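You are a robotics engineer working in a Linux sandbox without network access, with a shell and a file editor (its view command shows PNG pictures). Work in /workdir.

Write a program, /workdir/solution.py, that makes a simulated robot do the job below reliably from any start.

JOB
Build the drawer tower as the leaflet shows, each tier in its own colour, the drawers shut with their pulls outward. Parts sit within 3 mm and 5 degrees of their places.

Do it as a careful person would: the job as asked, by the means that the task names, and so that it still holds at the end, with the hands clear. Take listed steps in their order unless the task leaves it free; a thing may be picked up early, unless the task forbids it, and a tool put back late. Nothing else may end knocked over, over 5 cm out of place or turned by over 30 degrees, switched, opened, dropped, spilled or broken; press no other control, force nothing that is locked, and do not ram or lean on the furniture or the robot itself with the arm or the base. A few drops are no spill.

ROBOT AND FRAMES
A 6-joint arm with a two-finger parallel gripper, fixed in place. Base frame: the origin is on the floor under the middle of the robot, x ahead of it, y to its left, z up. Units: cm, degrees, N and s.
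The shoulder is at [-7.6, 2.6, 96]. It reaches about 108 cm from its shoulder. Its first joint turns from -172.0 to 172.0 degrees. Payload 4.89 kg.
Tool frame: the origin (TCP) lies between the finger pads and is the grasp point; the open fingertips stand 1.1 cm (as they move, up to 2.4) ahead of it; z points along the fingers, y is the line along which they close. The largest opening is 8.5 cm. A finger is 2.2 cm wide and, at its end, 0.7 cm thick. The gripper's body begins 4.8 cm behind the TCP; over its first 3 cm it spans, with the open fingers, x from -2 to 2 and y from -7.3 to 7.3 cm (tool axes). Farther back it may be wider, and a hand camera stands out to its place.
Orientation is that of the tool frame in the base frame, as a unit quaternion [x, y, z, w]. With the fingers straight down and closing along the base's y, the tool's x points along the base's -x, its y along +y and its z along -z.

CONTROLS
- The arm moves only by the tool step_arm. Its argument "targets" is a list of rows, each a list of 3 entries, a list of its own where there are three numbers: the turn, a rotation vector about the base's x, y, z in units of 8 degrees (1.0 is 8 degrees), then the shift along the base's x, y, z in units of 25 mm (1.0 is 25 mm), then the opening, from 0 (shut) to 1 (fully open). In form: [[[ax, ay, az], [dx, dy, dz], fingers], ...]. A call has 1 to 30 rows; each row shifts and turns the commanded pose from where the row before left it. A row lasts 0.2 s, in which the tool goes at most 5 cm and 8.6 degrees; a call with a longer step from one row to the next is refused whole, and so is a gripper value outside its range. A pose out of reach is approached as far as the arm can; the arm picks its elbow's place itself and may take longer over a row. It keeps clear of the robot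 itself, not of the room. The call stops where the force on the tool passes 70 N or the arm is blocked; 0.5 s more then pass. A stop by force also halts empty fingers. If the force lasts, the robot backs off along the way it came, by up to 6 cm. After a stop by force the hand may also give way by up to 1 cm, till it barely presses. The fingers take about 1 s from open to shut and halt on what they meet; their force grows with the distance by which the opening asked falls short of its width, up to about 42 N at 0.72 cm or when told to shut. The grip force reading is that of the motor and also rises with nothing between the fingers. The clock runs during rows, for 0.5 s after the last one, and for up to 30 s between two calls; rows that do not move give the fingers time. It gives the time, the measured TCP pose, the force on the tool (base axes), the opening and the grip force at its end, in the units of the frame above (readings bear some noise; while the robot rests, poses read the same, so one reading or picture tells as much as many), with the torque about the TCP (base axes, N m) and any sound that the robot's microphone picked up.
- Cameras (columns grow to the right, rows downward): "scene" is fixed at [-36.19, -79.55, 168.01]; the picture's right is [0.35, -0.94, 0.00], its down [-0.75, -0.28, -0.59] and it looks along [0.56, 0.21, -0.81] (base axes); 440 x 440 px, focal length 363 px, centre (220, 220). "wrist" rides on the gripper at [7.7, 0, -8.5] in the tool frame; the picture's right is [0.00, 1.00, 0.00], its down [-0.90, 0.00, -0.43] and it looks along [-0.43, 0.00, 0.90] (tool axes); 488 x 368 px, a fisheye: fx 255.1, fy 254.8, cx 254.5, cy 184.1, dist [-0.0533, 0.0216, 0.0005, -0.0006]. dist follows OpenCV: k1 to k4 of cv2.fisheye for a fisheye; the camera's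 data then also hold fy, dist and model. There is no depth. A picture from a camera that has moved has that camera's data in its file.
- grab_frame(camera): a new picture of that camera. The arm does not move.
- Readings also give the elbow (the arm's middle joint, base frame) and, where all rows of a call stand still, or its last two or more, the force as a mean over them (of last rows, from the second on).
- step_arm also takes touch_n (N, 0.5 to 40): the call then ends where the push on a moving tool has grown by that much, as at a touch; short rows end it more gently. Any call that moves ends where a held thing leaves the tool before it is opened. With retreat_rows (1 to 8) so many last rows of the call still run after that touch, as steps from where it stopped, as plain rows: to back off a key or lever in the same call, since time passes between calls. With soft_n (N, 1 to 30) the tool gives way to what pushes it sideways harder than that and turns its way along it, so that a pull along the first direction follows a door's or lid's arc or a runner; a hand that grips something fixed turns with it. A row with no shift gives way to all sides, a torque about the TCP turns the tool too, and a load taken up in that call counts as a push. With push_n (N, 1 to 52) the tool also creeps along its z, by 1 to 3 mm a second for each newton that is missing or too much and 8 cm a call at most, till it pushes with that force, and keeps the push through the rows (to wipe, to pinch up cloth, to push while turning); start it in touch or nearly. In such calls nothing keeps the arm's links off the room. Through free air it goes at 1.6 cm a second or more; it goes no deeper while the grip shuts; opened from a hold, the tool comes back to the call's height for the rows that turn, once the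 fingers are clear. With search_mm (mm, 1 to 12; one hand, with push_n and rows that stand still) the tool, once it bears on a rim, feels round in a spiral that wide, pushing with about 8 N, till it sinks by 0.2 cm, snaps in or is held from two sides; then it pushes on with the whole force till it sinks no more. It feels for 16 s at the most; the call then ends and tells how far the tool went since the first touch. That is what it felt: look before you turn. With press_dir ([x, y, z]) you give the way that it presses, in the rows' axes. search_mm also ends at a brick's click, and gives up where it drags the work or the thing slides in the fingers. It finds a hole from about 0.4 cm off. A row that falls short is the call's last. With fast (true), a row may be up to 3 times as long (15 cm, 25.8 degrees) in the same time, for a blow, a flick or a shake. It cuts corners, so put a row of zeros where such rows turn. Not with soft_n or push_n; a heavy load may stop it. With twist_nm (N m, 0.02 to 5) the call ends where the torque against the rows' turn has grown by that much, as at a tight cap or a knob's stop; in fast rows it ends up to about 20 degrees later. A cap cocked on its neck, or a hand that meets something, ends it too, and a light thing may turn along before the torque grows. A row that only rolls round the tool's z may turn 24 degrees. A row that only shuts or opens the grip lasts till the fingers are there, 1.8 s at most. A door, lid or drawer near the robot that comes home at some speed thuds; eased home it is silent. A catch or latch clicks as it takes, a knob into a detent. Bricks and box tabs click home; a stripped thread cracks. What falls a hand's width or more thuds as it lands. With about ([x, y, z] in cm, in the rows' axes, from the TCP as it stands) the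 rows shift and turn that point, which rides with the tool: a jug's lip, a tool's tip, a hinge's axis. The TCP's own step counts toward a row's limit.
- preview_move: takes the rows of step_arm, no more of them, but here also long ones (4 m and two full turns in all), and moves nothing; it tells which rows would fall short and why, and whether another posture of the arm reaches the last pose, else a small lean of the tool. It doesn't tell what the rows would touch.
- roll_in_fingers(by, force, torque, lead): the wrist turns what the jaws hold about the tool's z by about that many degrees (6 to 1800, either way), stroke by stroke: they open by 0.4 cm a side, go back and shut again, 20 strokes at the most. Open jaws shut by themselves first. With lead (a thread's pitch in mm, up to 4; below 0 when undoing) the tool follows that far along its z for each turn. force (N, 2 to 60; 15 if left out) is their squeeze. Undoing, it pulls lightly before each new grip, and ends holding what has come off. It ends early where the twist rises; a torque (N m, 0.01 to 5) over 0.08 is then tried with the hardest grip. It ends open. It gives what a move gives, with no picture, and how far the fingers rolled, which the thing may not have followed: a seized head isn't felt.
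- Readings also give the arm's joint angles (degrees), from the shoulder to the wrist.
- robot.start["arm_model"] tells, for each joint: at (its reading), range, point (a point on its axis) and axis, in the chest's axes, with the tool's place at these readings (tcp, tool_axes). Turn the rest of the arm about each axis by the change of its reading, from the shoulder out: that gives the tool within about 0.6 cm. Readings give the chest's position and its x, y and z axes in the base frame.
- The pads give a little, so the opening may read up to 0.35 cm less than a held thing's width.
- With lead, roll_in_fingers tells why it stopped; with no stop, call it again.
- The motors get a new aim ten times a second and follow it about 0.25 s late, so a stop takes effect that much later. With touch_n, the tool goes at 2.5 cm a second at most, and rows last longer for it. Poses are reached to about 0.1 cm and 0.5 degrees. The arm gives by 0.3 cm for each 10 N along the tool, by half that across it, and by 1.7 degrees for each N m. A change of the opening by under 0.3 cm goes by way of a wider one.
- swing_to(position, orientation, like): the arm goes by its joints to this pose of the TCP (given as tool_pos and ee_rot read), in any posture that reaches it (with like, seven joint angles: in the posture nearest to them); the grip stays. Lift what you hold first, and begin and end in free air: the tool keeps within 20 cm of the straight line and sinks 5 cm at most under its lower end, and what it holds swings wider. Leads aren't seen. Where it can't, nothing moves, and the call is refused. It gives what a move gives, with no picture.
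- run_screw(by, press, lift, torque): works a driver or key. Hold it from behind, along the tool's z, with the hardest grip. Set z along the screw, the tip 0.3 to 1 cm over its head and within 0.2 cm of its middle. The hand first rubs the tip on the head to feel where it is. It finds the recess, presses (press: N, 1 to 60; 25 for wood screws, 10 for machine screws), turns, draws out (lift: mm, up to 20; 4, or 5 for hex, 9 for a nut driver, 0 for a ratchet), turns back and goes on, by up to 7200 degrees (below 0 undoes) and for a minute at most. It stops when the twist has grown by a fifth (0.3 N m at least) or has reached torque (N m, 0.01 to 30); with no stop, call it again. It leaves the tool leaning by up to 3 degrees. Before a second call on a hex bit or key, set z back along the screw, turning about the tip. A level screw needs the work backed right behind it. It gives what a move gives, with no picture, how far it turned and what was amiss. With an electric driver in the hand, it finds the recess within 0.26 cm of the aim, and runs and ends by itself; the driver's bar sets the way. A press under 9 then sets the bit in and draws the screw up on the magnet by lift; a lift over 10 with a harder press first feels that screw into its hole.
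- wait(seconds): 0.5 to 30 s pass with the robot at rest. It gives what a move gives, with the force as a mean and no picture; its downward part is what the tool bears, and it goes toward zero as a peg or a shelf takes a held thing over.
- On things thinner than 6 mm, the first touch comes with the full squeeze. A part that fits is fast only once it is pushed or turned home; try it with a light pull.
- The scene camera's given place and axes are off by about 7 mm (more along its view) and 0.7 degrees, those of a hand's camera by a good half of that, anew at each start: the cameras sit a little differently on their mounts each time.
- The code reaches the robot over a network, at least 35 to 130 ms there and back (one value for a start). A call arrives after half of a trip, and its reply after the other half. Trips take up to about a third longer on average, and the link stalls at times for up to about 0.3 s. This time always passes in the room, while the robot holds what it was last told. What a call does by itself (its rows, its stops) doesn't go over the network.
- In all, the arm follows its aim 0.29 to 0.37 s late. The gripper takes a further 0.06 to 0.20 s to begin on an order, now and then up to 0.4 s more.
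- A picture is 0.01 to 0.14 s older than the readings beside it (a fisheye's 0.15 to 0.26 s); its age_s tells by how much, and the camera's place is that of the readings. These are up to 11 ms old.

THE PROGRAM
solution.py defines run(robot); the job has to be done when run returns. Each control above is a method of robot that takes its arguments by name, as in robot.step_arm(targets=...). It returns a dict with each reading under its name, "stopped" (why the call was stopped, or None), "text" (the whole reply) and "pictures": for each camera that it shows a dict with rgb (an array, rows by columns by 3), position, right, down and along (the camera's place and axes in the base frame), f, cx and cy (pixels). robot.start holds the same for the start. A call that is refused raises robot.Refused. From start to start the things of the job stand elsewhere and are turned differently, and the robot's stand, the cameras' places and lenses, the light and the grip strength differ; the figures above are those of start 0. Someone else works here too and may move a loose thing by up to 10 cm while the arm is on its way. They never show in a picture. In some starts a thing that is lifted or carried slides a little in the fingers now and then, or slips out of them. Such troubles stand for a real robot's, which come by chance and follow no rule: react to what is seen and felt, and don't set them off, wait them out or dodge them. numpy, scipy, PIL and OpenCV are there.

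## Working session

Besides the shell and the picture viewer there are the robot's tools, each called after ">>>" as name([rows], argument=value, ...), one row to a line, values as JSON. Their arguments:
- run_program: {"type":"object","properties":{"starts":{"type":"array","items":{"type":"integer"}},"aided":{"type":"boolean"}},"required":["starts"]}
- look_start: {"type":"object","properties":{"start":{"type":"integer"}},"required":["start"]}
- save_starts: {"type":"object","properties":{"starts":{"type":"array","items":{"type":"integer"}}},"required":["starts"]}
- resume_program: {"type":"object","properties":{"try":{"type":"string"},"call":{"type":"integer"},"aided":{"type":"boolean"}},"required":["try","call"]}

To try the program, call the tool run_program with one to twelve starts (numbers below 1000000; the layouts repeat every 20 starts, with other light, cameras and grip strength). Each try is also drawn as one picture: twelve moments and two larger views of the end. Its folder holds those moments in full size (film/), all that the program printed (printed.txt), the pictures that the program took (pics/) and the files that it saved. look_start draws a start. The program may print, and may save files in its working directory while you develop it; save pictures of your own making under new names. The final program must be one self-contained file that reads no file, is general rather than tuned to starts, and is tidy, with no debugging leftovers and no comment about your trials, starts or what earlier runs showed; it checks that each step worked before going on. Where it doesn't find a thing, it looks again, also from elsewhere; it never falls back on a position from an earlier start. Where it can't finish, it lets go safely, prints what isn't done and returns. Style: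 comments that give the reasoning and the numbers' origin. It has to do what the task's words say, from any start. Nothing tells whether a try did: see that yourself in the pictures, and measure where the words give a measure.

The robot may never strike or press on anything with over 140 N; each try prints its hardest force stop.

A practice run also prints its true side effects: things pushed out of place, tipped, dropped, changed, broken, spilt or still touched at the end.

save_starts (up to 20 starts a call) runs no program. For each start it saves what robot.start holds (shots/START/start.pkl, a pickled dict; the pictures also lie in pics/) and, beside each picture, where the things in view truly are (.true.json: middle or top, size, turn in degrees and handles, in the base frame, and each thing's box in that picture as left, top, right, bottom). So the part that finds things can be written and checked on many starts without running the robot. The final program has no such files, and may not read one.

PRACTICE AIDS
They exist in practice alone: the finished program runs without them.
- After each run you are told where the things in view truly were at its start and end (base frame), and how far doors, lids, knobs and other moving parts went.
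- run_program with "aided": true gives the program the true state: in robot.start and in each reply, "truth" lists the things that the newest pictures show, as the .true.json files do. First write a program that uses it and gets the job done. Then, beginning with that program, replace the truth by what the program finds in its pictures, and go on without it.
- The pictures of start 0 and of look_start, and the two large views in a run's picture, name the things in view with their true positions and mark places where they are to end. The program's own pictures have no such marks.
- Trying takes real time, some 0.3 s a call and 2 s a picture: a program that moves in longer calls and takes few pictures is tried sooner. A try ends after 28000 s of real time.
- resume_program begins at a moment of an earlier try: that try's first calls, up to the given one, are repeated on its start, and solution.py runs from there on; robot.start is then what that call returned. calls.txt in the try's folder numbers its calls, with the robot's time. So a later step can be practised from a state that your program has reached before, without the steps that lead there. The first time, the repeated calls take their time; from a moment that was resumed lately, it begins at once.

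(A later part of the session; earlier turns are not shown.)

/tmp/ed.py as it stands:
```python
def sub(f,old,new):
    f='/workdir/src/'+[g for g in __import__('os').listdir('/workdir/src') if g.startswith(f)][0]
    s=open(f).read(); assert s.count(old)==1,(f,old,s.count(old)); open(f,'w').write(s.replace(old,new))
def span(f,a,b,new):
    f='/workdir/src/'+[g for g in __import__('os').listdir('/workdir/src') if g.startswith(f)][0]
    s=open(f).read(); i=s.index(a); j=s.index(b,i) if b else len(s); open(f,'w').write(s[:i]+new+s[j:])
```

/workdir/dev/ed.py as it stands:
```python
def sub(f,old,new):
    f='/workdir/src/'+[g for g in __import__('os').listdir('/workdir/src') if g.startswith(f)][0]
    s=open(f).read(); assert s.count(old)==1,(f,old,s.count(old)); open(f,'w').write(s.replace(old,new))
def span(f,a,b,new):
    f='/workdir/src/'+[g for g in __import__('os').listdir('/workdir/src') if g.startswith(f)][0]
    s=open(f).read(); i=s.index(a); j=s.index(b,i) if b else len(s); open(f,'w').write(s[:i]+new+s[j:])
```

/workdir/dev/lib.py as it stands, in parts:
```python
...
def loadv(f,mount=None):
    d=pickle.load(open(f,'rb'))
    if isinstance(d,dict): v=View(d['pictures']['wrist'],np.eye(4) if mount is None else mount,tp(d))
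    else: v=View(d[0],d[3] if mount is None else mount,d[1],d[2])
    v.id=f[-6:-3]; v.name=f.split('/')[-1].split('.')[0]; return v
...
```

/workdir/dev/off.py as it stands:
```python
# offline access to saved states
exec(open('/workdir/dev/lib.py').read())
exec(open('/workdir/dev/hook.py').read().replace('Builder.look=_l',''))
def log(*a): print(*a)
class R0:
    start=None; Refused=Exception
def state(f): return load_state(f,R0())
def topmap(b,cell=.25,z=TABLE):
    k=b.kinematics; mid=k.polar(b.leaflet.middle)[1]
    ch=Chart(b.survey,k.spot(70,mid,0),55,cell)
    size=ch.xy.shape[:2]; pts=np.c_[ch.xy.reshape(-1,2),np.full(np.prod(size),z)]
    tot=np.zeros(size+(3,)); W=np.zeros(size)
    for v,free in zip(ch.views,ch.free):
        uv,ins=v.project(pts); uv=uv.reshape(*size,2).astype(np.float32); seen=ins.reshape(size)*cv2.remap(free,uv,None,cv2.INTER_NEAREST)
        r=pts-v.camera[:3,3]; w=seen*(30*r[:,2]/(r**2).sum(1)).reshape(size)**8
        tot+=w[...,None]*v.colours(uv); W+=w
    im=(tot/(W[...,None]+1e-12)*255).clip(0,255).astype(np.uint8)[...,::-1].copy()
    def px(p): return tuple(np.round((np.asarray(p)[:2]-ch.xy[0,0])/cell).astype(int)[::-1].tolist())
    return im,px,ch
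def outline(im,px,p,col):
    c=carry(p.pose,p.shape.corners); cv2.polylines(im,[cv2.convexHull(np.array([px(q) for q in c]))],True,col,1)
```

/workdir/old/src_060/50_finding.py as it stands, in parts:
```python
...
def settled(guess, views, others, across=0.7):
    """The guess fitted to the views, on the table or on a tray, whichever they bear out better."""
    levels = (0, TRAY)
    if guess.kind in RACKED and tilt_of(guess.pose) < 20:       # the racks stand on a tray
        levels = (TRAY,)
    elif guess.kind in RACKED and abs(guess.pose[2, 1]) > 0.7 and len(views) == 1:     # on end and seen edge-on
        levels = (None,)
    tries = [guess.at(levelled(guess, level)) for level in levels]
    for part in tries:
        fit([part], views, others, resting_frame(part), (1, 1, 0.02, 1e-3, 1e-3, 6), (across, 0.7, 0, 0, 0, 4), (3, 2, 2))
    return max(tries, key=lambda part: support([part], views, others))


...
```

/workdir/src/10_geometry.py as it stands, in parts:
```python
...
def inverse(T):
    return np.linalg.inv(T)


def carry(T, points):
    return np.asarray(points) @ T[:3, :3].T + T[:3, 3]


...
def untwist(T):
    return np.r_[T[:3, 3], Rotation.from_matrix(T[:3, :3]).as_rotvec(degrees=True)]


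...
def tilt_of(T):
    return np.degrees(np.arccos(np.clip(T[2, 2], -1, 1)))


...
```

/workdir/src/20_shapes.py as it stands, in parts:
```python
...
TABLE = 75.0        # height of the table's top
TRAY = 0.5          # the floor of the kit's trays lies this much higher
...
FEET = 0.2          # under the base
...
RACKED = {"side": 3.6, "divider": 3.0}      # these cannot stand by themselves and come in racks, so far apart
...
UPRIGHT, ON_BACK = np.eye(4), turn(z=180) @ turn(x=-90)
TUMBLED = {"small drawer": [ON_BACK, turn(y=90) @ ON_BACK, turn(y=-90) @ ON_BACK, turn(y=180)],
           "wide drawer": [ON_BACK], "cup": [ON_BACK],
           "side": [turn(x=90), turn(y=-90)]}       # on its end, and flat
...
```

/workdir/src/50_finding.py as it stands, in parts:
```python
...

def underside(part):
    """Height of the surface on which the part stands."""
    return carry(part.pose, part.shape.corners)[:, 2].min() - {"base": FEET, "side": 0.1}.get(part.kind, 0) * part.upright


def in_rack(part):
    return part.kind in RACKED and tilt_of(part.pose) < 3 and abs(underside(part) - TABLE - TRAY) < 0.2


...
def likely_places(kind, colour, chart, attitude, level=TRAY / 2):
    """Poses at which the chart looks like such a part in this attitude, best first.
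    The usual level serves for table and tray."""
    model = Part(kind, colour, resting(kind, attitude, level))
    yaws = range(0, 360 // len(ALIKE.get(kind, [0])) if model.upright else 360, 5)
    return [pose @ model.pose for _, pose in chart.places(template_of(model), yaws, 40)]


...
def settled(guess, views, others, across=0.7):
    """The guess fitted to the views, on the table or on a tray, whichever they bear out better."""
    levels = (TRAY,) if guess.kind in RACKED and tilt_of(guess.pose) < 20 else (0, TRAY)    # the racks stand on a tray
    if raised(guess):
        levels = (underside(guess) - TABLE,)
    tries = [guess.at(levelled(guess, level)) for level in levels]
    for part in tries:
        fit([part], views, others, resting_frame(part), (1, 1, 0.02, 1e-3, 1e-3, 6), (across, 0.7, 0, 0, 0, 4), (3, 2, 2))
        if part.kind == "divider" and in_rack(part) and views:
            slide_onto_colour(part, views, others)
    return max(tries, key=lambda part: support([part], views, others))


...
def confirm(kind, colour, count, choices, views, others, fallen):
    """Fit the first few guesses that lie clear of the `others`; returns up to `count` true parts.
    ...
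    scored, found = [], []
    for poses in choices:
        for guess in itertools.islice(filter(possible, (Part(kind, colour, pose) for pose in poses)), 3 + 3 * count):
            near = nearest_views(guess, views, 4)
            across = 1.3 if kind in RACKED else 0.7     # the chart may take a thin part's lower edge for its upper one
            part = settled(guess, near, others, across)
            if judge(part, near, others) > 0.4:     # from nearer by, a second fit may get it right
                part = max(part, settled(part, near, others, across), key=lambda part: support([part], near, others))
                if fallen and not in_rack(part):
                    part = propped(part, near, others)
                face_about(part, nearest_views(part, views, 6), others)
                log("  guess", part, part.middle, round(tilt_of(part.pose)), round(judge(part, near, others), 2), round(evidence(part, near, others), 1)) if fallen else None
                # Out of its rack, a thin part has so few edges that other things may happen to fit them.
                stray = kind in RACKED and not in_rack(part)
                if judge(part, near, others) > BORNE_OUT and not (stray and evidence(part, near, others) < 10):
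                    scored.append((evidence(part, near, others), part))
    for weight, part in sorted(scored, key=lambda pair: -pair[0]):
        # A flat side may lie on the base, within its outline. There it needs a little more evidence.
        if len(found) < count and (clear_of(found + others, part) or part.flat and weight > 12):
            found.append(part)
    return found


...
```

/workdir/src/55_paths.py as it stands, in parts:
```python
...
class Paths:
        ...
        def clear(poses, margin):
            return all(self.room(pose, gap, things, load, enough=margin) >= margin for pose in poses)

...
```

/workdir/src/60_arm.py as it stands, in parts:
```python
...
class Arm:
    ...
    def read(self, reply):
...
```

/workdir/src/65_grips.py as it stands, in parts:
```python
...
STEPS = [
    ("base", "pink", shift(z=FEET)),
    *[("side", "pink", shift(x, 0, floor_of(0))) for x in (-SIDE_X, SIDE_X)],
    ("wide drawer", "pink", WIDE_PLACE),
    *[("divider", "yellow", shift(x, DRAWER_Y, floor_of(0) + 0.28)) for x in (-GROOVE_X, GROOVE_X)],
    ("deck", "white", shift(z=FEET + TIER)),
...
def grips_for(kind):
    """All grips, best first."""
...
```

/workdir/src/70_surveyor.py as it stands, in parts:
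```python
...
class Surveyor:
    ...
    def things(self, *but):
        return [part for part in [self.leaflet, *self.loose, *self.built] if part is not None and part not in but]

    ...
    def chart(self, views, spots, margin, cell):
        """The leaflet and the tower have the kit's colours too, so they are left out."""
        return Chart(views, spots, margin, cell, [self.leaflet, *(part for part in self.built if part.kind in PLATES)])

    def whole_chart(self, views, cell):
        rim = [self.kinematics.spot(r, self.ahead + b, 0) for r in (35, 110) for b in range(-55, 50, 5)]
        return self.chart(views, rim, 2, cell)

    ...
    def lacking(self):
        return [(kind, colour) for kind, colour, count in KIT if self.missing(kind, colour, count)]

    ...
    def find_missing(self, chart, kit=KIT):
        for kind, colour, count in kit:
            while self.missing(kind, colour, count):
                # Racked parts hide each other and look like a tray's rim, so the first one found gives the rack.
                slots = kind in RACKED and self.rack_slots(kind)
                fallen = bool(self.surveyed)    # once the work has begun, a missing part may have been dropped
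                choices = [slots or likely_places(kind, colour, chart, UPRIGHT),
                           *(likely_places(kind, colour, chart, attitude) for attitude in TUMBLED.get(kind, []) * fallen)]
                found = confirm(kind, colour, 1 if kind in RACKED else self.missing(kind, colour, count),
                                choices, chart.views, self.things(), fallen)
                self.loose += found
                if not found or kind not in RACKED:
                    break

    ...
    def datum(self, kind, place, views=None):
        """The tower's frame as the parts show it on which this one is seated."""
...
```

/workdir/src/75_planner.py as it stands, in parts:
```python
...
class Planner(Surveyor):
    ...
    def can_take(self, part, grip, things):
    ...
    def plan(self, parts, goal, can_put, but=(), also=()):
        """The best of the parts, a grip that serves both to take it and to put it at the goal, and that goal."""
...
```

View /workdir/v/a.png

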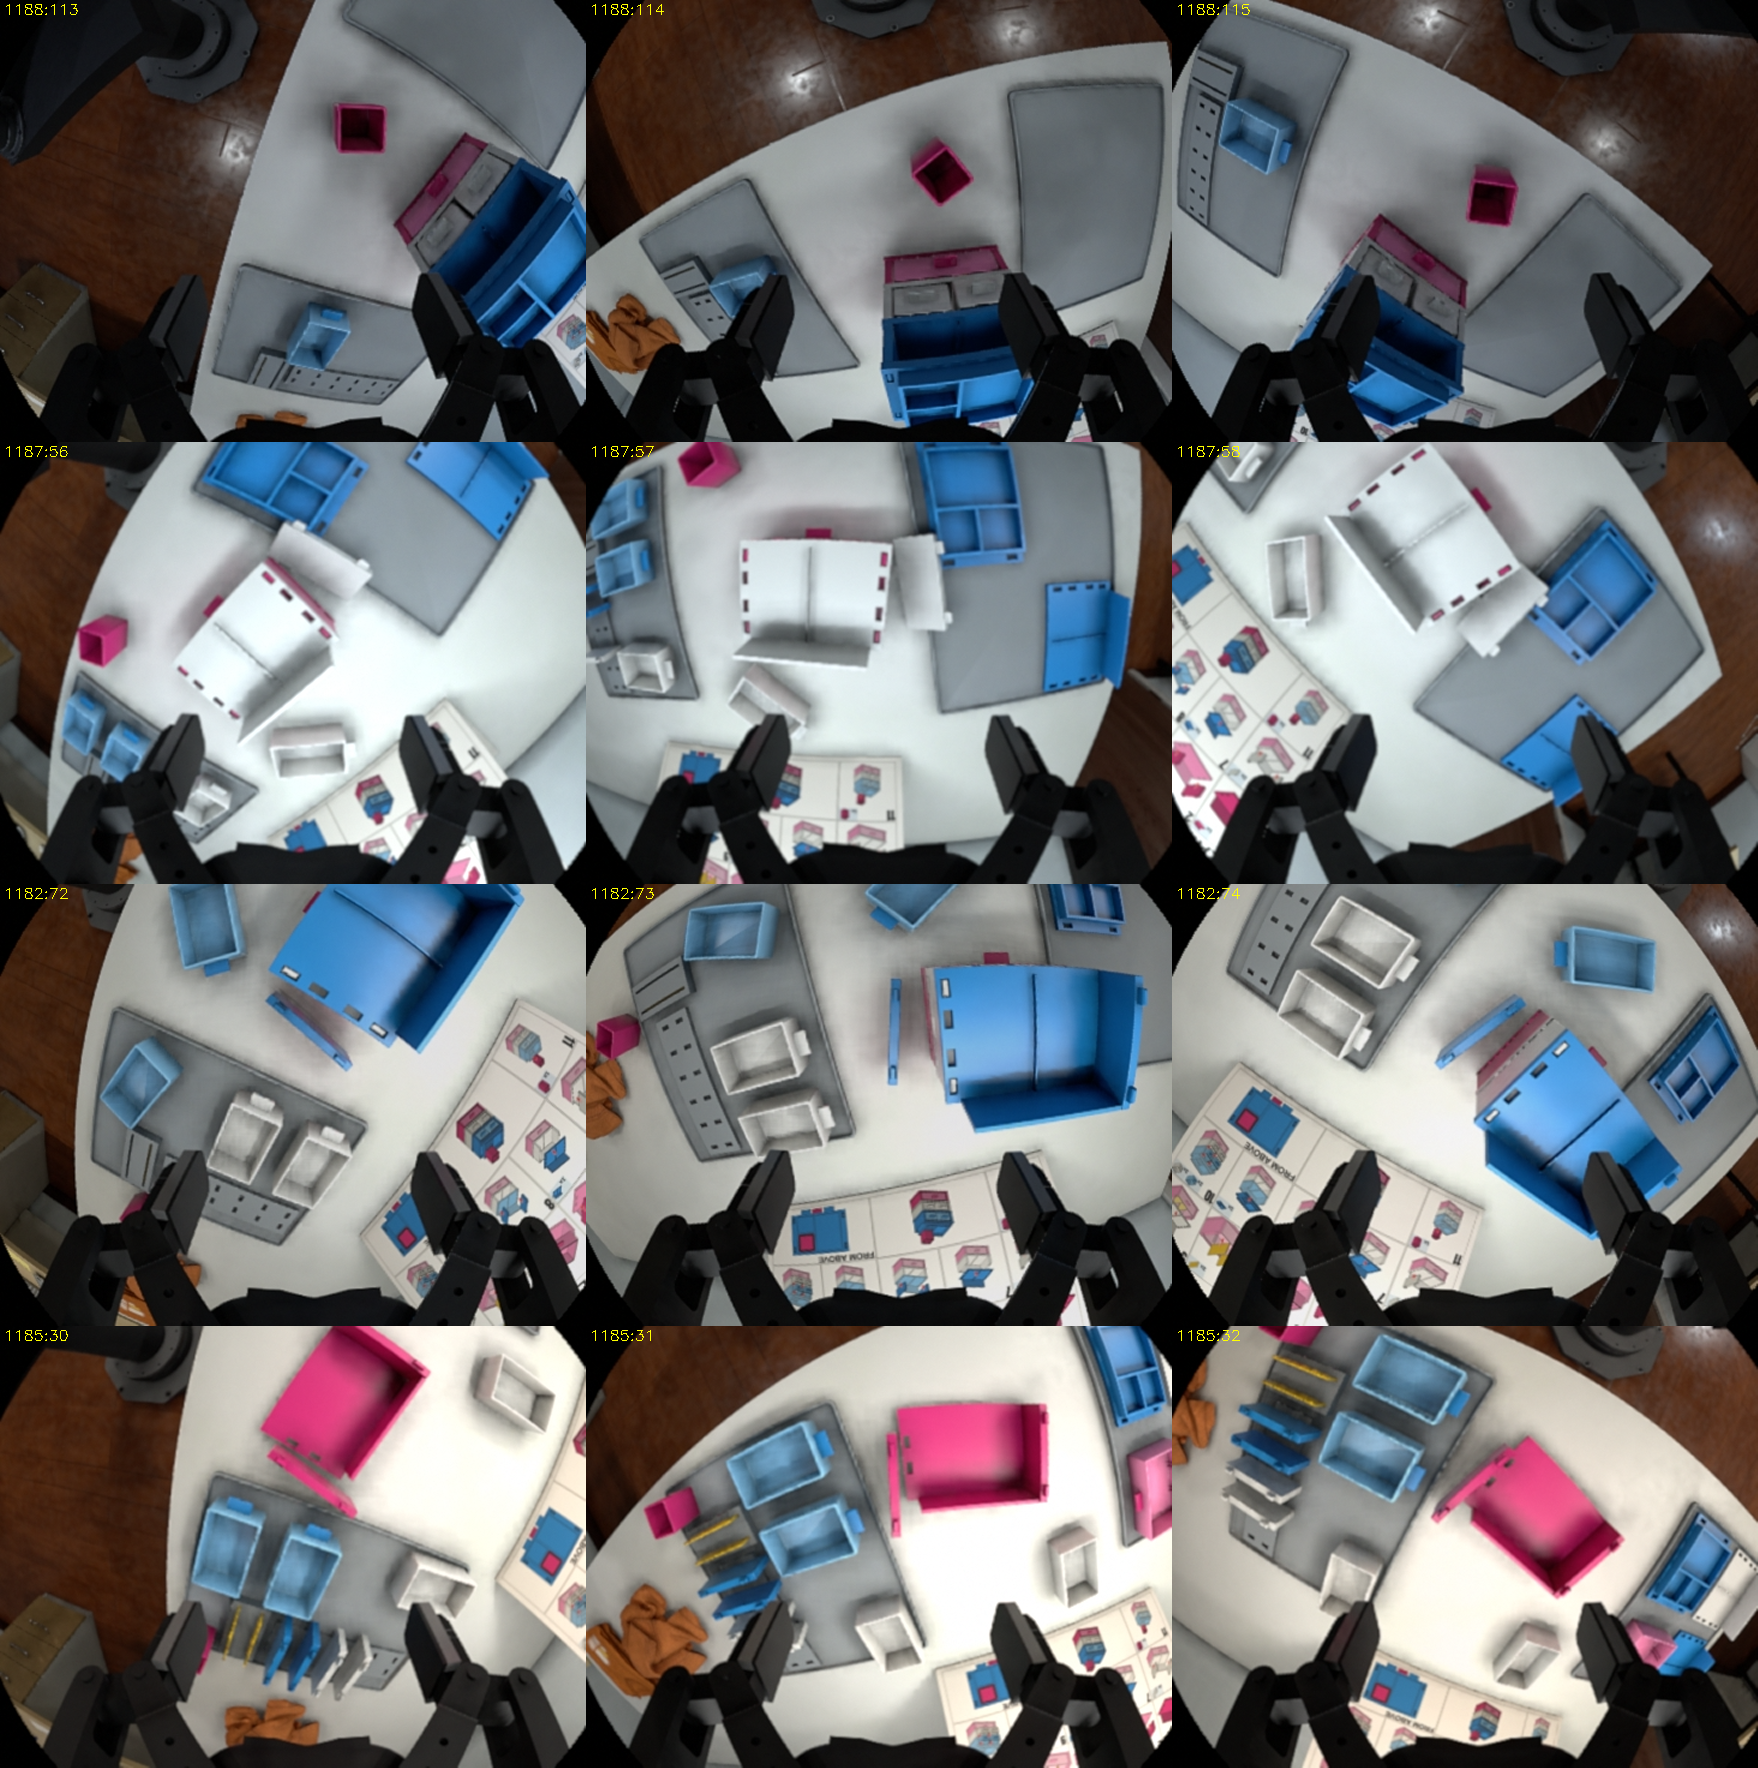

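```bash
cd /workdir && python - <<'E'
exec(open('dev/ed.py').read())
sub('50','''    levels = (TRAY,) if guess.kind in RACKED and tilt_of(guess.pose) < 20 else (0, TRAY)    # the racks stand on a tray
''','''    levels = (0, TRAY)
    if guess.kind in RACKED and tilt_of(guess.pose) < 20:       # the racks stand on a tray
        levels = (TRAY,) if underside(guess) > TABLE else (ON_TABS, TRAY)
''')
sub('50','''                stray = kind in RACKED and not in_rack(part)
''','''                stray = fallen and kind in RACKED and not in_rack(guess)
''')
sub('50','''                if fallen and not in_rack(part):
''','''                if fallen and not (kind in RACKED and part.upright):
''')
sub('50','''def underside(part):
    """Height of the surface on which the part stands."""
    return carry(part.pose, part.shape.corners)[:, 2].min() - {"base": FEET, "side": 0.1}.get(part.kind, 0) * part.upright
''','''ON_TABS = -0.1      # a side that has landed on its tabs stands this much lower than a rack would hold it


def underside(part):
    """Height of the surface on which the part stands."""
    return carry(part.pose, part.shape.corners)[:, 2].min() + {"base": -FEET, "side": ON_TABS}.get(part.kind, 0) * part.upright
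''')
sub('70','''for attitude in TUMBLED.get(kind, []) * fallen)]
''','''for attitude in TUMBLED.get(kind, []) * fallen)]
                if fallen and kind == "side":
                    choices.append(likely_places(kind, colour, chart, UPRIGHT, ON_TABS))
''')
E
cat > dev/stand.py <<'E'
exec(open('/workdir/dev/off.py').read())
for s,vid,spot in (('1182',71,(48.52,-68.79,77)),('1185',29,(26.41,-60.15,77)),('1187',55,(51.07,-46.67,77))):
    d='runs/065_start'+s
    sts=[f for f in sorted(glob.glob(d+'/t*.st')) if not f.endswith('t000.st')]
    b=state(sts[1]); views=[loadv('%s/v%03d.pk'%(d,vid+k)) for k in (1,2,3)]
    print('==',s,sts[1],b.lacking()); n=len(b.loose)
    b.find_missing(b.chart(views,np.array(spot),22,0.3))
    for p in b.loose[n:]:
        kind,colour,place=STEPS[len(b.built)]
        pl=b.plan([p],b.datum(kind,place)@place,b.can_build)
        print('FOUND',p,p.middle,untwist(inverse(b.tower)@p.pose),in_rack(p),'plan',pl and pl[1].cost,[b.can_take(p,g,b.things(p)) for g in grips_for('side')])
E
python dev/stand.py; cat src/65_grips.py; sed -n 1,200p src/75_planner.py
```

```text
== 1182 runs/065_start1182/t111.st [('side', 'blue')]
  guess blue side [ 54.35 -47.98  79.95] 90 0.63 6.4
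  guess blue side [ 54.51 -48.9   80.45] 90 0.5 3.2
  guess blue side [ 31.01 -68.82  79.95] 90 0.5 1.8
  guess blue side [ 42.94 -53.96  75.94] 90 0.65 4.4
  guess blue side [ 41.86 -54.97  75.94] 90 0.49 1.0
  guess blue side [ 48.67 -68.96  77.99] 0 0.94 13.6
  guess blue side [ 56.94 -49.48  78.59] 0 0.53 2.1
FOUND blue side [ 48.67 -68.96  77.99] [ 10.49   0.53   0.72   0.     0.   170.77] False plan None [False, np.False_, False, False, np.False_, np.False_, False, np.False_, False, np.False_, False, np.False_, False, False, False, np.False_, np.False_, np.False_, False, False, False, False, False, False, np.False_, np.False_, False, False, np.False_, np.False_, False, np.False_, False, np.False_, False, False, False, np.False_, np.False_, np.False_, np.False_, np.False_, False, False, False, False, False, np.False_, False, False, False, np.False_, np.False_, np.False_, np.False_, np.False_, False, False, np.False_, np.False_, np.False_, np.False_, False, False, False, False, False, np.False_, False, False, False, False, False, False, np.False_, np.False_, np.False_, np.False_, False, False, False, np.False_, False, np.False_, False, False, False, np.False_, np.False_, np.False_, np.False_, np.False_, False, np.False_, False, np.False_, False, False, False, np.False_, np.False_, np.False_, np.False_, np.False_, False, np.False_, False, False, False, False, False, False, False, False, False, False, False, False, np.False_, np.False_, False, np.False_, False, False, False, False, False, False, np.False_, np.False_, np.False_, np.False_, np.False_, np.False_, False, False, False, np.False_, False, False, False, False, False, False, np.False_, np.False_, np.False_, np.False_, False, np.False_, False, np.False_, False, np.False_, False, False, np.False_, np.False_, np.False_,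 np.False_, np.False_, np.False_, False, False, False, np.False_, False, False, False, False, False, False, False, False, False, np.False_, False, np.False_, False, np.False_, np.False_, False, np.False_, False, False, False, False, False, False, False, np.False_, np.False_, np.False_, np.False_, False, False, np.False_, np.False_, False, np.False_, False, False, False, False, False, False, np.False_, np.False_, np.False_, np.False_, np.False_, np.False_, False, False, np.False_, np.False_, False, np.False_, False, False, False, False, False, False, np.False_, np.False_, np.False_, np.False_, np.False_, np.False_, False, False, np.False_, np.False_, False, np.False_, False, np.False_, False, np.False_, False, np.False_, np.False_, False, np.False_, False, False, False, False, False, False, False, np.False_, np.False_, np.False_, np.False_, np.False_, np.False_, False, np.False_, False, False, np.False_, False, False, False, False, False, False, False, np.False_, np.False_, np.False_, np.False_, False, np.False_, np.False_, False, np.False_, False, np.False_, False, False, False, np.False_, np.False_, np.False_, np.False_, np.False_, np.False_, False, False, np.False_, np.False_, False, False, np.False_, np.False_, False, False, np.False_, np.False_, False, np.False_, np.False_, False, False, False, False, False, False, False, np.False_, np.False_, False, np.False_, False, np.False_, np.False_, False, np.False_, False, False, False, False, False, False, False, np.False_, np.False_, np.False_, np.False_, np.False_, np.False_, False, np.False_, False, np.False_, np.False_, False, np.False_, False, False, False, False, False, False, False, np.False_, np.False_, np.False_, np.False_, np.False_, np.False_, False, False, np.False_, np.False_, False, False, np.False_, np.False_,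 False, False, np.False_, np.False_, False, np.False_, False, np.False_, False, False, False, False, False, False, np.False_, np.False_, False, np.False_, False, False, False, False, False, False, False, False, np.False_, np.False_, False, np.False_, np.False_, False, np.False_, False, False, False, np.False_, np.False_, np.False_, np.False_, False, False, np.False_, np.False_, False, False, np.False_, np.False_, False, False, np.False_, np.False_, False, np.False_, False, False, False, np.False_, False, np.False_, False, False, False, False, False, False, np.False_, np.False_, False, np.False_, False, np.False_, False, False, False, False, False, False, np.False_, np.False_, False, False, np.False_, np.False_, False, False, np.False_, np.False_, False, False, np.False_, np.False_, False, np.False_, False, False, False, np.False_, False, False, False, np.False_, False, False, False, False, np.False_, np.False_, False, False, np.False_, np.False_, False, False, np.False_, np.False_, False, np.False_, False, False, False, np.False_, False, False, False, False, np.False_, np.False_, False, False, np.False_, np.False_]
== 1185 runs/065_start1185/t021.st [('side', 'pink')]
  guess pink side [ 27.27 -61.76  80.45] 90 0.44 -0.2
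  guess pink side [ 26.07 -59.11  80.45] 90 0.52 3.0
  guess pink side [ 26.82 -60.91  77.99] 0 0.85 11.7
FOUND pink side [ 26.82 -60.91  77.99] [  8.34   2.29   0.71   0.     0.   175.99] False plan 0.0 [np.True_, np.True_, np.True_, np.True_, np.True_, np.True_, False, False, np.True_, np.True_, np.True_, np.True_, np.True_, np.True_, np.True_, np.True_, np.True_, np.True_, False, False, False, False, False, False, False, False, np.True_, np.True_, np.True_, np.True_, np.True_, np.True_, np.True_, np.True_, np.True_, False, False, np.True_, np.True_, np.True_, np.True_, np.True_, False, False, False, False, False, False, False, False, False, False, False, False, np.True_, np.True_, np.True_, np.True_, np.True_, np.True_, np.True_, np.True_, False, False, np.True_, np.True_, np.True_, np.True_, np.True_, np.True_, False, False, np.True_, False, np.True_, np.True_, np.True_, np.True_, False, False, False, False, False, False, False, False, False, False, False, False, False, False, np.True_, np.True_, np.True_, np.True_, np.True_, np.True_, np.True_, np.True_, np.True_, np.True_, np.True_, np.True_, False, np.True_, False, False, False, False, False, False, False, False, False, False, np.True_, np.True_, np.True_, np.True_, np.True_, np.True_, np.True_, False, False, False, False, False, np.True_, np.True_, np.True_, np.True_, np.True_, np.True_, False, False, False, False, False, False, False, np.True_, False, False, False, False, False, False, np.True_, np.True_, np.True_, np.True_, np.True_, np.True_, np.True_, np.True_, np.True_, np.True_, np.True_, np.True_, np.True_, np.True_, False, False, False, np.True_, False, False, False, False, False, False, False, False, False, False, np.True_, np.True_, np.True_, np.True_, np.True_, np.True_, np.True_, np.True_, np.True_, False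, False, False, np.True_, False, np.True_, np.True_, np.True_, np.True_, np.True_, False, False, False, False, False, False, False, False, np.True_, False, False, False, False, False, False, False, False, np.True_, np.True_, np.True_, np.True_, np.True_, np.True_, np.True_, np.True_, False, False, np.True_, np.True_, np.True_, np.True_, np.True_, np.True_, np.True_, np.True_, False, False, np.True_, np.True_, False, np.True_, False, np.True_, np.True_, np.True_, np.True_, np.True_, np.True_, np.True_, np.True_, False, False, False, False, False, False, False, np.True_, False, np.True_, np.True_, np.True_, np.True_, False, False, False, False, False, False, False, False, np.True_, False, False, False, False, False, False, False, np.True_, np.True_, np.True_, np.True_, np.True_, np.True_, np.True_, False, np.True_, False, np.True_, np.True_, np.True_, np.True_, np.True_, np.True_, False, False, np.True_, np.True_, False, False, False, False, np.True_, False, np.True_, np.True_, np.True_, np.True_, np.True_, np.True_, np.True_, False, False, False, np.True_, False, np.True_, np.True_, np.True_, False, False, False, False, False, False, False, np.True_, False, np.True_, False, np.True_, False, False, False, False, False, False, False, np.True_, np.True_, np.True_, np.True_, np.True_, np.True_, np.True_, False, np.True_, False, False, False, np.True_, np.True_, np.True_, np.True_, np.True_, np.True_, np.True_, np.True_, False, False, np.True_, np.True_, False, False, np.True_, False, False, False, np.True_, np.True_, np.True_, np.True_, np.True_, np.True_, np.True_, False, False, False, np.True_, False, np.True_, np.True_, np.True_, False, False, False, False, False, np.True_, False, False, False, False, False, np.True_, np.True_, np.True_, np.True_, np.True_, False, np.True_,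 False, np.True_, np.True_, np.True_, np.True_, False, False, np.True_, np.True_, False, False, np.True_, False, np.True_, False, np.True_, np.True_, np.True_, np.True_, False, False, np.True_, False, False, False, False, False, False, False, False, False, False, False, np.True_, np.True_, np.True_, np.True_, np.True_, False, False, False, np.True_, np.True_, np.True_, np.True_, False, False, np.True_, np.True_, False, False, np.True_, False, False, False, np.True_, np.True_, np.True_, np.True_, False, False, np.True_, False, False, False, np.True_, np.True_, np.True_, False, False, False, np.True_, np.True_, False, False, np.True_, False, np.True_, False, np.True_, np.True_, False, False, False, False, np.True_, np.True_, False, False, False, False, np.True_, False, False, False, np.True_, np.True_]
== 1187 runs/065_start1187/t080.st [('side', 'white')]
  guess white side [ 48.02 -63.77  79.95] 90 0.55 4.7
  guess white side [ 53.03 -43.62  75.93] 90 0.54 3.4
  guess white side [ 52.83 -43.88  77.03] 88 0.58 4.6
  guess white side [ 39.71 -30.31  75.94] 90 0.44 0.0
  guess white side [ 53.55 -42.07  77.99] 0 0.53 2.4
# ---------------------------------------------------------------------------
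# Where the parts belong, and where they can be held.
# ---------------------------------------------------------------------------

def floor_of(tier):
    """Height above the table of the surface on which tier 0, 1, 2 or the top's load (3) stands."""
    return FEET + tier * TIER + PLATE


DRAWER_Y = -0.15    # shut, as the leaflet's view from above shows it: 1 mm short of the back wall
SMALL_X = 3.1       # midway between the deck's middle rib and a side

WIDE_PLACE = shift(0, DRAWER_Y, floor_of(0))

# The leaflet's steps 1 to 11: kind, colour and place in the tower's frame.
STEPS = [
    ("base", "pink", shift(z=FEET)),
    *[("side", "pink", shift(x, 0, floor_of(0))) for x in (-SIDE_X, SIDE_X)],
    ("wide drawer", "pink", WIDE_PLACE),
    *[("divider", "yellow", shift(x, DRAWER_Y, floor_of(0) + 0.28)) for x in (-GROOVE_X, GROOVE_X)],
    ("deck", "white", shift(z=FEET + TIER)),
    *[("side", "white", shift(x, 0, floor_of(1))) for x in (-SIDE_X, SIDE_X)],
    ("deck", "blue", shift(z=FEET + 2 * TIER)),
    *[("side", "blue", shift(x, 0, floor_of(2))) for x in (-SIDE_X, SIDE_X)],
    ("top", "blue", shift(z=FEET + 3 * TIER)),
    *[("small drawer", colour, shift(x, DRAWER_Y, floor_of(tier)))
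      for tier, colour in ((1, "white"), (2, "blue")) for x in (-SMALL_X, SMALL_X)],
    ("cup", "pink", shift(3.265, 2.09, floor_of(3))),
]

# For each kind: the lowest point that the fingertips may reach (x, y, z), the axis along which the
# fingers close, the width between them, and a cost for being off balance.
BACK_WALL = [(x, 4.815, 1.9, "y", 0.37, abs(x) / 2) for x in (0, -3, 3)]
HOLDS = {
    "base": BACK_WALL,
    "deck": BACK_WALL,
    "top": [(0.86, 1.25, 0.9, "x", 0.34, 0), (0.86, -1.85, 0.9, "x", 0.34, 0.3), (2.9, -0.29, 0.9, "y", 0.34, 0.8),
            (-1.3, 4.455, 0.9, "y", 0.31, 2), (-1.3, -4.455, 0.9, "y", 0.31, 2)],
    "side": [(0, y, 1.8, "x", 0.87, abs(y) / 2) for y in (0, -2.5, 2.5)],
    "divider": [(0, y, 2.25, "x", 0.3, abs(y)) for y in (0, -2, 2)],
    "wide drawer": [(0, -4.54, 2.87, "y", 0.25, 0), (-3.9, -4.54, 2.0, "y", 0.25, 2), (3.9, -4.54, 2.0, "y", 0.25, 2),
                    (0, 4.54, 2.0, "y", 0.25, 0), (-5.84, 0, 2.0, "x", 0.25, 1), (5.84, 0, 2.0, "x", 0.25, 1)],
    # The higher hold passes over a tray's rim.
    "small drawer": [(0, y, z, "x", 5.8, abs(y) / 6 + 2 * (z - 1.3)) for y in (0, -3.2, 3.2) for z in (1.3, 1.9)]
                    + [(x, 4.54, 2.0, "y", 0.25, 2 + abs(x)) for x in (0, -0.9, 0.9)]
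                    + [(0, -4.54, 2.87, "y", 0.25, 2.5),
                       (-2.755, 0, 2.0, "x", 0.25, 1.5), (2.755, 0, 2.0, "x", 0.25, 1.5)],
    "cup": [(0, 0, 3.2, axis, 4.2, 0) for axis in "xy"],
}

# A side that lies flat is pinched across its height by the fingertips' corners, which fit between its lower tabs.
# A quarter turn of the hand then stands it on its end, where the other holds can be reached.
# Where there is no room for that, upright fingers take it by one of those tabs and lay it down in the open first.
FLAT_SIDE = (-0.3, 0, WALL / 2, "z", WALL, 0)
BY_TAB = [(x, y, WALL / 2 - 0.35, "z", WALL + 0.7, cost) for x, cost in ((-0.25, 2), (-0.1, 3)) for y in (-1.4, 1.4)]
ON_FACE = (0.435, 0, WALL / 2, "z", 2.0, 0)     # not a hold: two fingertips that press on it, to drag it

PEEP = 5.0      # gap through which the camera sees a part between the fingers
BALANCED = 4.1  # a drawer that stands out less than this has its weight on the deck
HEADROOM = 7.0  # the hand rises so far to come clear of a side
# How far a part must rise to be out of its rack, and how far it sinks into its place in the tower.
LIFT = {"side": 6.5, "divider": 4.5, "base": 3, "deck": 3, "top": 3, "wide drawer": 3, "small drawer": 3, "cup": 3}
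LEAD_IN = {"side": 0.7, "divider": 3.87, "deck": 0.7, "top": 0.7, "wide drawer": 4.6, "cup": 1.6}


class Grip:
    """The tool's pose in a part's frame, with the fingers' gap when holding it, coming to it and leaving it.

    The hand leans only about the line along which the fingers close. Where that does not reach a far side,
    the fingers come askew by `tip` and so tip the side, as far as its tabs' play in the rack allows.
    """

    def __init__(self, hold, heading, lean, tip=0):
        x, y, z, axis, self.width, cost = hold
        self.cost = cost + abs(lean) / 10 + abs(tip) / 2 + (lean > 30) / 2     # from low down, the camera sees less
        tabs = 1.4 * (hold is FLAT_SIDE)
        self.open, self.let_go = min(WIDEST, self.width + tabs + 1.6 + abs(tip) / 8), self.width + tabs + 1.0
        # The tips move ahead as they close, so the shut fingers decide. Leaning, one of their corners dips.
        fingers = pointing(heading, lean) @ shift(z=-tip_ahead(self.width))
        if axis == "z":
            self.tool = shift(x, y, z) @ turn(y=90) @ fingers @ shift(-1.1 * np.sign(lean))
        else:
            self.tool = shift(x, y, z + 1.1 * abs(np.sin(np.radians(lean)))) @ fingers
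        self.taking = turn(y=tip) @ self.tool


@functools.cache
def grips_for(kind):
    """All grips, best first."""
    def too_deep(grip):     # a box that reaches in behind the pads makes the fingers curl
        points = carry(inverse(grip.tool), SHAPES[kind].points)
        return grip.width > 1 and (points[np.abs(points[:, 0]) < 2, 2] < tip_ahead(grip.width) - 4.5).any()

    tips = range(-12, 13, 4) if kind == "side" else [0]
    leans = range(-170, 181, 10) if kind in TUMBLED and kind != "side" else range(-50, 51, 10)
    grips = [Grip(hold, (90 if hold[3] == "x" else 0) + side, lean, tip)
             for hold in HOLDS[kind] for side in (0, 180) for lean in leans for tip in tips]
    if kind == "side":
        grips += [Grip(FLAT_SIDE, heading, lean) for heading in (90, 270) for lean in (-45, -37, -53, 37)]
        grips += [Grip(hold, heading, lean) for hold in BY_TAB for heading in (90, 270) for lean in (0, -25, 25)]
    return sorted(itertools.filterfalse(too_deep, grips), key=lambda grip: grip.cost)


# ---------------------------------------------------------------------------
# Choosing grips and places.
# ---------------------------------------------------------------------------

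class Planner(Surveyor):
    def free_line(self, pose, way, gap, things, margin=0.15):
        """Is there room for the hand at the pose and on the straight way from it?"""
        return all(self.paths.room(shift(*way * share) @ pose, gap, things, enough=margin) >= margin
                   for share in np.linspace(0, 1, int(length(way) / 1.2) + 2))

    def reaches(self, tool):
        """Leaning by over 55 degrees, the hand would come too near the table. The last joint keeps a few
        degrees in hand, as a part may turn out to stand a little differently."""
        joints = self.kinematics.joints(tool) if tilt_of(tool) > 125 else None
        return joints is not None and abs(joints[5]) < self.kinematics.limits[5, 1] - 3

    def way_out(self, part, grip):
        """The hand's way off a part, per cm of height:
        straight up, but along the fingers from one that may be open to the side."""
        along = (part.pose @ grip.taking)[:3, 2]
        return np.array([0, 0, 1]) if part.upright else along / along[2]

    def hover_over(self, part, grip, height=3.5):
        """The pose from which the part is looked at last, with the fingertips so far above it."""
        grasp = part.pose @ grip.taking
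        rise = carry(part.pose, part.shape.corners)[:, 2].max() + height - carry(grasp, [0, 0, tip_ahead(grip.width)])[2]
        return shift(*self.way_out(part, grip) * rise) @ grasp

    def can_take(self, part, grip, things):
        grasp = part.pose @ grip.taking
        if not self.reaches(grasp):
            return False
        hover = self.hover_over(part, grip)
        # The fingers' links have corners that the balls leave out, and must not brush the tower.
        swept = [carry_balls(blend(grasp, hover, share), hand_balls(round(grip.open, 1))) for share in np.linspace(0, 1, 7)]
        return (self.paths.room(hover, max(grip.open, PEEP), things) > 1.0
                and (part in self.built or clearance(np.vstack(swept), self.built[1:]) > 1.0)
                and self.free_line(grasp, hover[:3, 3] - grasp[:3, 3], grip.open, things, margin=0.3)
                and self.paths.room(grasp, grip.open, [part]) > 0.1)

    def can_lower(self, part, grip, goal, things):
        ways = np.unique([[0, 0, 1], self.way_out(part.at(goal), grip)], axis=0)
        return all(self.free_line(goal @ grip.tool, HEADROOM * way, grip.let_go, things) for way in ways)

    def left_out(self, grip, goal, things):
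        """How far a drawer must still stand out when the hand lets go; None if it would tip out then."""
        for out in (2.8, 3.3, 3.8):
            if self.free_line(goal @ shift(y=-out) @ grip.tool, -8 * goal[:3, 1], grip.let_go, things, 0.3):
                return out
        return None

    def can_build(self, part, grip, goal, things):
        if part.kind == "small drawer":     # held across its front end, with the camera looking at the tower
            return (grip.width > 5 and grip.tool[1, 0] < 0 and grip.tool[1, 3] < -2
                    and self.left_out(grip, goal, things) is not None)
        return self.can_lower(part, grip, goal, things)

    def way_round(self, part, grip, goal, can_put, things):
        """The goal, or one alike, at which the part can be put with this grip; None if there is none."""
        ways = [way for way in (goal @ turn(z=yaw) for yaw in ALIKE.get(part.kind, [0]))
                if self.reaches(way @ grip.tool) and can_put(part, grip, way, things)]
        # The wrist nearest to its middle has the camera on the robot's side.
        return min(ways, key=lambda way: abs(self.kinematics.joints(way @ grip.tool)[5]), default=None)

    def plan(self, parts, goal, can_put, but=(), also=()):
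        """The best of the parts, a grip that serves both to take it and to put it at the goal, and that goal."""
        options = [(grip.cost + 1.5 * self.failed.count(grip) + self.kinematics.polar(part.middle)[0] / 100, part, grip)
                   for part in parts for grip in grips_for(part.kind)]
        for _, part, grip in sorted(options, key=lambda option: option[0]):
            if self.reaches(part.pose @ grip.taking):
                things = [*self.things(part, *but), *also]
                way = self.way_round(part, grip, goal, can_put, things)
                if way is not None and self.can_take(part, grip, things):
                    return part, grip, way
        return None

    def level_ground(self, part):
        """See bare_spots. Of the places that parts have left, only those in which they came are known to be level."""
        vacated = [old for old in [*self.vacated, part] if any(length(old.middle - first.middle) < 1 for first in self.surveyed)]
        return bare_spots(self.survey, self.kinematics.spot(65, self.ahead, 0), 50, self.surveyed, vacated)

    def open_places(self, part, cost_of, attitude=UPRIGHT, widest=180, farthest=86):
        """Poses in which the part would stand on a bare surface, clear of everything, cheapest first.

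        They face the robot to within `widest` degrees. About 63 cm off the hub, the arm has most choice.
        """
        others, depth = self.things(part), self.level_ground(part)
        radius, bearing, askew = (axis.ravel() for axis in np.meshgrid(
            np.arange(48, farthest, 1.5), self.ahead + np.arange(-42, 42, 1.2), np.arange(-widest, widest + 1, 15)))
        low, high = np.sort(carry(attitude, part.shape.outline[0]), 0)
        outline = (np.linspace(low[0], high[0], 8)[:, None] + 1j * np.linspace(low[1], high[1], 6)).ravel()
        middles = complex(*self.kinematics.hub[:2]) + radius * np.exp(1j * np.radians(bearing))
        yaws = bearing - 90 + askew
        points = middles[:, None] + outline * np.exp(1j * np.radians(yaws))[:, None]
        margin = depth(np.dstack([points.real, points.imag])).min(1)
        costs = (cost_of(np.c_[middles.real, middles.imag]) + np.abs(radius - 63) / 4 + np.abs(askew) / 12
                 - 1.5 * np.minimum(margin, 3))
        left = margin > (1.6 if part.at(attitude).on_end else 0.4)      # on its end, a side topples if it so much as grazes a rim
        while left.any():
            best = np.where(left, costs, np.inf).argmin()
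            pose = levelled(part.at(shift(middles[best].real, middles[best].imag) @ turn(z=yaws[best]) @ attitude), 0)
            balls = carry_balls(pose, part.shape.balls)
            left[best] = False
            if clearance(balls, others) > 1.5 and clearance(balls, [self.leaflet], 10) >= 10:
                log("place", left.sum(), round(costs[best], 1), radius[best], round(bearing[best]), askew[best], round(margin[best], 1))
                yield pose
                left &= (np.abs(middles - middles[best]) > 2.5) | (np.abs(askew - askew[best]) > 15)

    @property
    def workplace(self):
        """Where the tower stands, or else would best stand."""
        return self.tower[:2, 3] if self.built else self.kinematics.spot(63, self.ahead, 0)[:2]

    def resting_places(self, part):
        """Places to stand a part aside: where it or its like stood, or in the open but not near the tower.

        The hand turns a tumbled part by a quarter at most, so that may have to lie in another way first.
        """
        former = [old.pose for old in self.vacated[::-1] if old.kind == part.kind and tilt_of(old.pose) < 3
                  and (in_rack(old) or part.kind not in RACKED) and not any(clash(old, thing, 0) for thing in self.things(part))]

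        def cost_of(spots):
            apart = np.minimum(25, np.linalg.norm(spots - self.workplace, axis=1))
            return np.linalg.norm(spots - part.middle[:2], axis=1) / 12 - apart / 2

        def halfway(pose):      # from there, a grip must reach it that serves upright, or that stands it on its end
            there = part.at(pose)
            grips = ([Grip(FLAT_SIDE, heading, -45) for heading in (90, 270)] if there.flat
                     else [grip for grip in grips_for(part.kind) if grip.tool[2, 2] < -0.6])
            return any(self.can_take(there, grip, self.things(part)) for grip in grips)

        if part.kind in RACKED:
            yield from former
        else:
            yield from former[:1]
            yield from itertools.islice(self.open_places(part, cost_of), 60)
        for attitude in TUMBLED.get(part.kind, [])[:3] * (not part.upright or part is self.held):
            yield from filter(halfway, itertools.islice(self.open_places(part, cost_of, attitude), 60))

    def plan_drag(self, side):
        """The fingertips on a flat side, and its way over the table to where it can be pinched, in steps of
        1 cm and 10 degrees. None if it lies there already, or cannot get there."""
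        others, depth, middle = self.things(side), self.level_ground(side), shift(*side.middle)
        pinches = [grip for grip in grips_for("side") if grip.width > 1 and grip.cost < 5]
        presses = [Grip(ON_FACE, heading, lean) for lean in (0, -20, 20, -35) for heading in (0, 180, 90, 270)]

        def fouled(pose):       # how much of it lies against other things, and how much off the bare table
            points = carry(pose, side.shape.balls[:, :3])
            gaps = np.min([box_distance(carry(inverse(thing.pose), points), thing.shape.outline) for thing in others], 0)
            return np.array([np.clip(1.0 - gaps, 0, 2).sum(), (depth(points) == 0).sum() / 2])

        def in_open(pose, slip):
            poses = [pose @ shift(0, y, z) for y, z in {(slip, 0), (-slip, 0), (0, slip), (0, -slip)}]
            tips = carry(pose, [(0, 0, -1.7), (0, 0, WALL + 1)])
            return depth(tips).all() and any(all(self.can_take(side.at(one), pinch, others) for one in poses) for pinch in pinches)

        queue, met, most = [(0, (0, 0, 0), [side.pose], presses)], {(0, 0, 0)}, fouled(side.pose) + (1, 2.5)
        while queue and len(met) < 6000:
            cost, steps, way, presses = heapq.heappop(queue)
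            presses = [press for press in presses if self.paths.room(way[-1] @ press.tool, press.width, others) > 0.3][:4]
            if in_open(way[-1], 0.7 * (len(way) > 1)) and (presses or len(way) == 1):     # it may not follow the fingers exactly
                return (presses[0], way) if len(way) > 1 else None
            for step in itertools.product((0, -1, 1), repeat=3) if presses else ():
                x, y, angle = after = tuple(np.add(steps, step))
                if after not in met:
                    met.add(after)
                    pose = shift(x, y) @ middle @ turn(z=10 * angle) @ inverse(middle) @ side.pose
                    if (fouled(pose) < most).all():
                        heapq.heappush(queue, (cost + length(step) + fouled(pose).sum() / 2, after, way + [pose], presses))
        return None

    def tower_sites(self, base):
        """Places for the base: facing the robot, near where it lies and far from the parts that come last."""
        late = np.array([part.middle[:2] for part in self.loose if part.kind in ("small drawer", "cup")]).reshape(-1, 2)
        sides = sorted((part for part in self.loose if (part.kind, part.colour) == STEPS[1][:2]),
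                       key=lambda part: self.kinematics.polar(part.middle))

        def cost_of(spots):
            return (np.maximum(0, 22 - np.linalg.norm(spots[:, None] - late, axis=2)).sum(1) / 4
                    + np.maximum(0, np.linalg.norm(spots - base.middle[:2], axis=1) - 15) / 2)

        # Beyond 82 cm the arm could not lower the upper deck.
        sites = list(itertools.islice(self.open_places(base, cost_of, widest=30, farthest=80), 40))
        # The first sides stand at the rack's far end, where few grips reach. Those grips must serve here too.
        yield from (site for site in sites if all(
            self.plan([side], site @ shift(z=-FEET) @ place, self.can_build, [base, *sides[:i]], [base.at(site)])
            for i, side in enumerate(sides) for _, _, place in STEPS[1:3]))
        yield from sites
```

```bash
cd /workdir; cat > dev/phantom.py <<'E'
exec(open('/workdir/dev/off.py').read())
best=[]
def log(*a):
    if a[0]=='  guess': best.append((a[-1],a[-2],str(a[1])))
for d in sorted(glob.glob('runs/064_*'))[int(sys.argv[1])::2]:
    b=state(d+'/s00.st'); ch=b.whole_chart(b.survey[:8],0.35); best.clear(); n=0
    for colour in ('white','pink','blue'):
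        n+=len(confirm('side',colour,1,[likely_places('side',colour,ch,UPRIGHT,ON_TABS)],ch.views,b.things(),True))
    print(d,n,[(float(a),float(c),e) for a,c,e in sorted(best)[-2:]],flush=True)
E
python dev/phantom.py 0 > /tmp/p0 & python dev/phantom.py 1 > /tmp/p1; wait; cat /tmp/p0 /tmp/p1
```

```text
runs/064_start1166 0 [(4.6, 0.62, 'white side'), (7.2, 0.68, 'white side')]
runs/064_start1168 0 [(17.7, 0.88, 'pink side'), (18.0, 0.68, 'white side')]
runs/064_start1170 0 [(-1.9, 0.41, 'white side'), (0.1, 0.44, 'white side')]
runs/064_start1172 0 [(3.2, 0.57, 'white side'), (8.8, 0.61, 'white side')]
runs/064_start1174 0 [(-0.8, 0.41, 'white side'), (4.4, 0.51, 'pink side')]
runs/064_start1176 0 [(0.4, 0.45, 'white side')]
runs/064_start1167 0 [(8.5, 0.59, 'white side'), (9.3, 0.59, 'white side')]
runs/064_start1169 0 [(4.4, 0.59, 'white side'), (6.9, 0.66, 'white side')]
runs/064_start1171 0 [(4.5, 0.65, 'white side'), (16.4, 0.83, 'pink side')]
runs/064_start1173 0 [(3.1, 0.52, 'white side'), (4.2, 0.55, 'white side')]
runs/064_start1175 0 [(4.0, 0.53, 'blue side'), (6.3, 0.62, 'white side')]
runs/064_start1177 0 [(5.7, 0.57, 'white side'), (6.7, 0.66, 'white side')]
```

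```bash
cd /workdir && python - <<'E'
import glob,re,collections
n=0;C=collections.defaultdict(list)
for d in sorted(glob.glob('runs/0*')):
    try: L=open(d+'/log.txt').read().split('\n')
    except: continue
    if not any(l.startswith('STEP 0') for l in L): continue
    n+=1; ok='tower is built' in open(d+'/printed.txt').read()
    for i,l in enumerate(L):
        if 'LOST' in l:
            st=[x for x in L[:i] if x.startswith('STEP')][-1]
            C[st.split("'")[1]].append(d[5:8]+':'+d.split('start')[1]+('+' if ok else '-'))
print(n)
for k,v in C.items(): print(k,len(v),' '.join(v))
E
grep -h "LOST" -B3 runs/060_start1140/log.txt runs/060_start1145/log.txt runs/060_start1150/log.txt runs/055_start1132/log.txt | cut -c1-140
```

```text
153
divider 4 025:4- 028:3- 054:1127+ 064:1171+
deck 4 025:4- 046:1101+ 047:1117+ 063:1163-
base 3 042:1006+ 055:1139+ 055:1139+
top 1 046:1101+
small drawer 8 046:1101+ 046:1101+ 046:1110+ 047:1113- 055:1131+ 055:1138+ 060:1140- 064:1171+
wide drawer 3 047:1113- 047:1113- 060:1148+
side 5 055:1132- 060:1145- 060:1150- 065:1178- 065:1179+
  taken 104 blue small drawer 0.75 [-0.08  0.07  0.06 -0.03  0.01  0.15]
  lifted 5.8 [ 0.1   0.19 -0.69] 1001.1
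  held 105 blue small drawer 0.75 0.75 0.8  [-0.03 -0.02  0.02 -0.04  0.   -0.02]
  LOST [ 24.07 -54.07  93.7 ] 0.0 stopped in row 9: the held thing left the tool; the commanded pose is now the measured one
--
  gripped 0.87 22.6 [-0.04 -0.04  0.39] [ 0.07 -0.04 -0.07 -0.11 -0.04  0.12]
  lifted 0.87 [-0.06  0.25  0.05] 168.3
  edgewise 23 pink side 8 4.2 [0.03 0.05 0.44]  [-0.04 -0.09  0.02]
  LOST [ 41.89 -50.41  85.86] 0.0 stopped in row 9: the held thing left the tool; the commanded pose is now the measured one
--
  gripped 0.87 40.0 [-0.05 -0.1   0.09] [ 0.15 -0.01 -0.04 -0.09 -0.08  0.19]
  lifted 0.87 [-0.17  0.14 -0.06] 152.6
  edgewise 20 pink side 8 3.6 [ 0.03 -0.15  0.16]  [-0.03  0.13 -0.08]
  LOST [67.79 -5.35 89.37] 0.0 None
--
  gripped 0.88 35.0 [-0.13 -0.09 -0.03] [ 0.03 -0.04  0.05  0.11  0.04  0.08]
  lifted 0.88 [ 0.06  0.09 -0.4 ] 143.3
  edgewise 20 pink side 8 4.9 [ 0.05 -0.    0.  ]  [-0.   -0.14 -0.08]
  LOST [ 51.3  -44.24  89.52] 0.0 stopped in row 18: the held thing left the tool; the commanded pose is now the measured one
```

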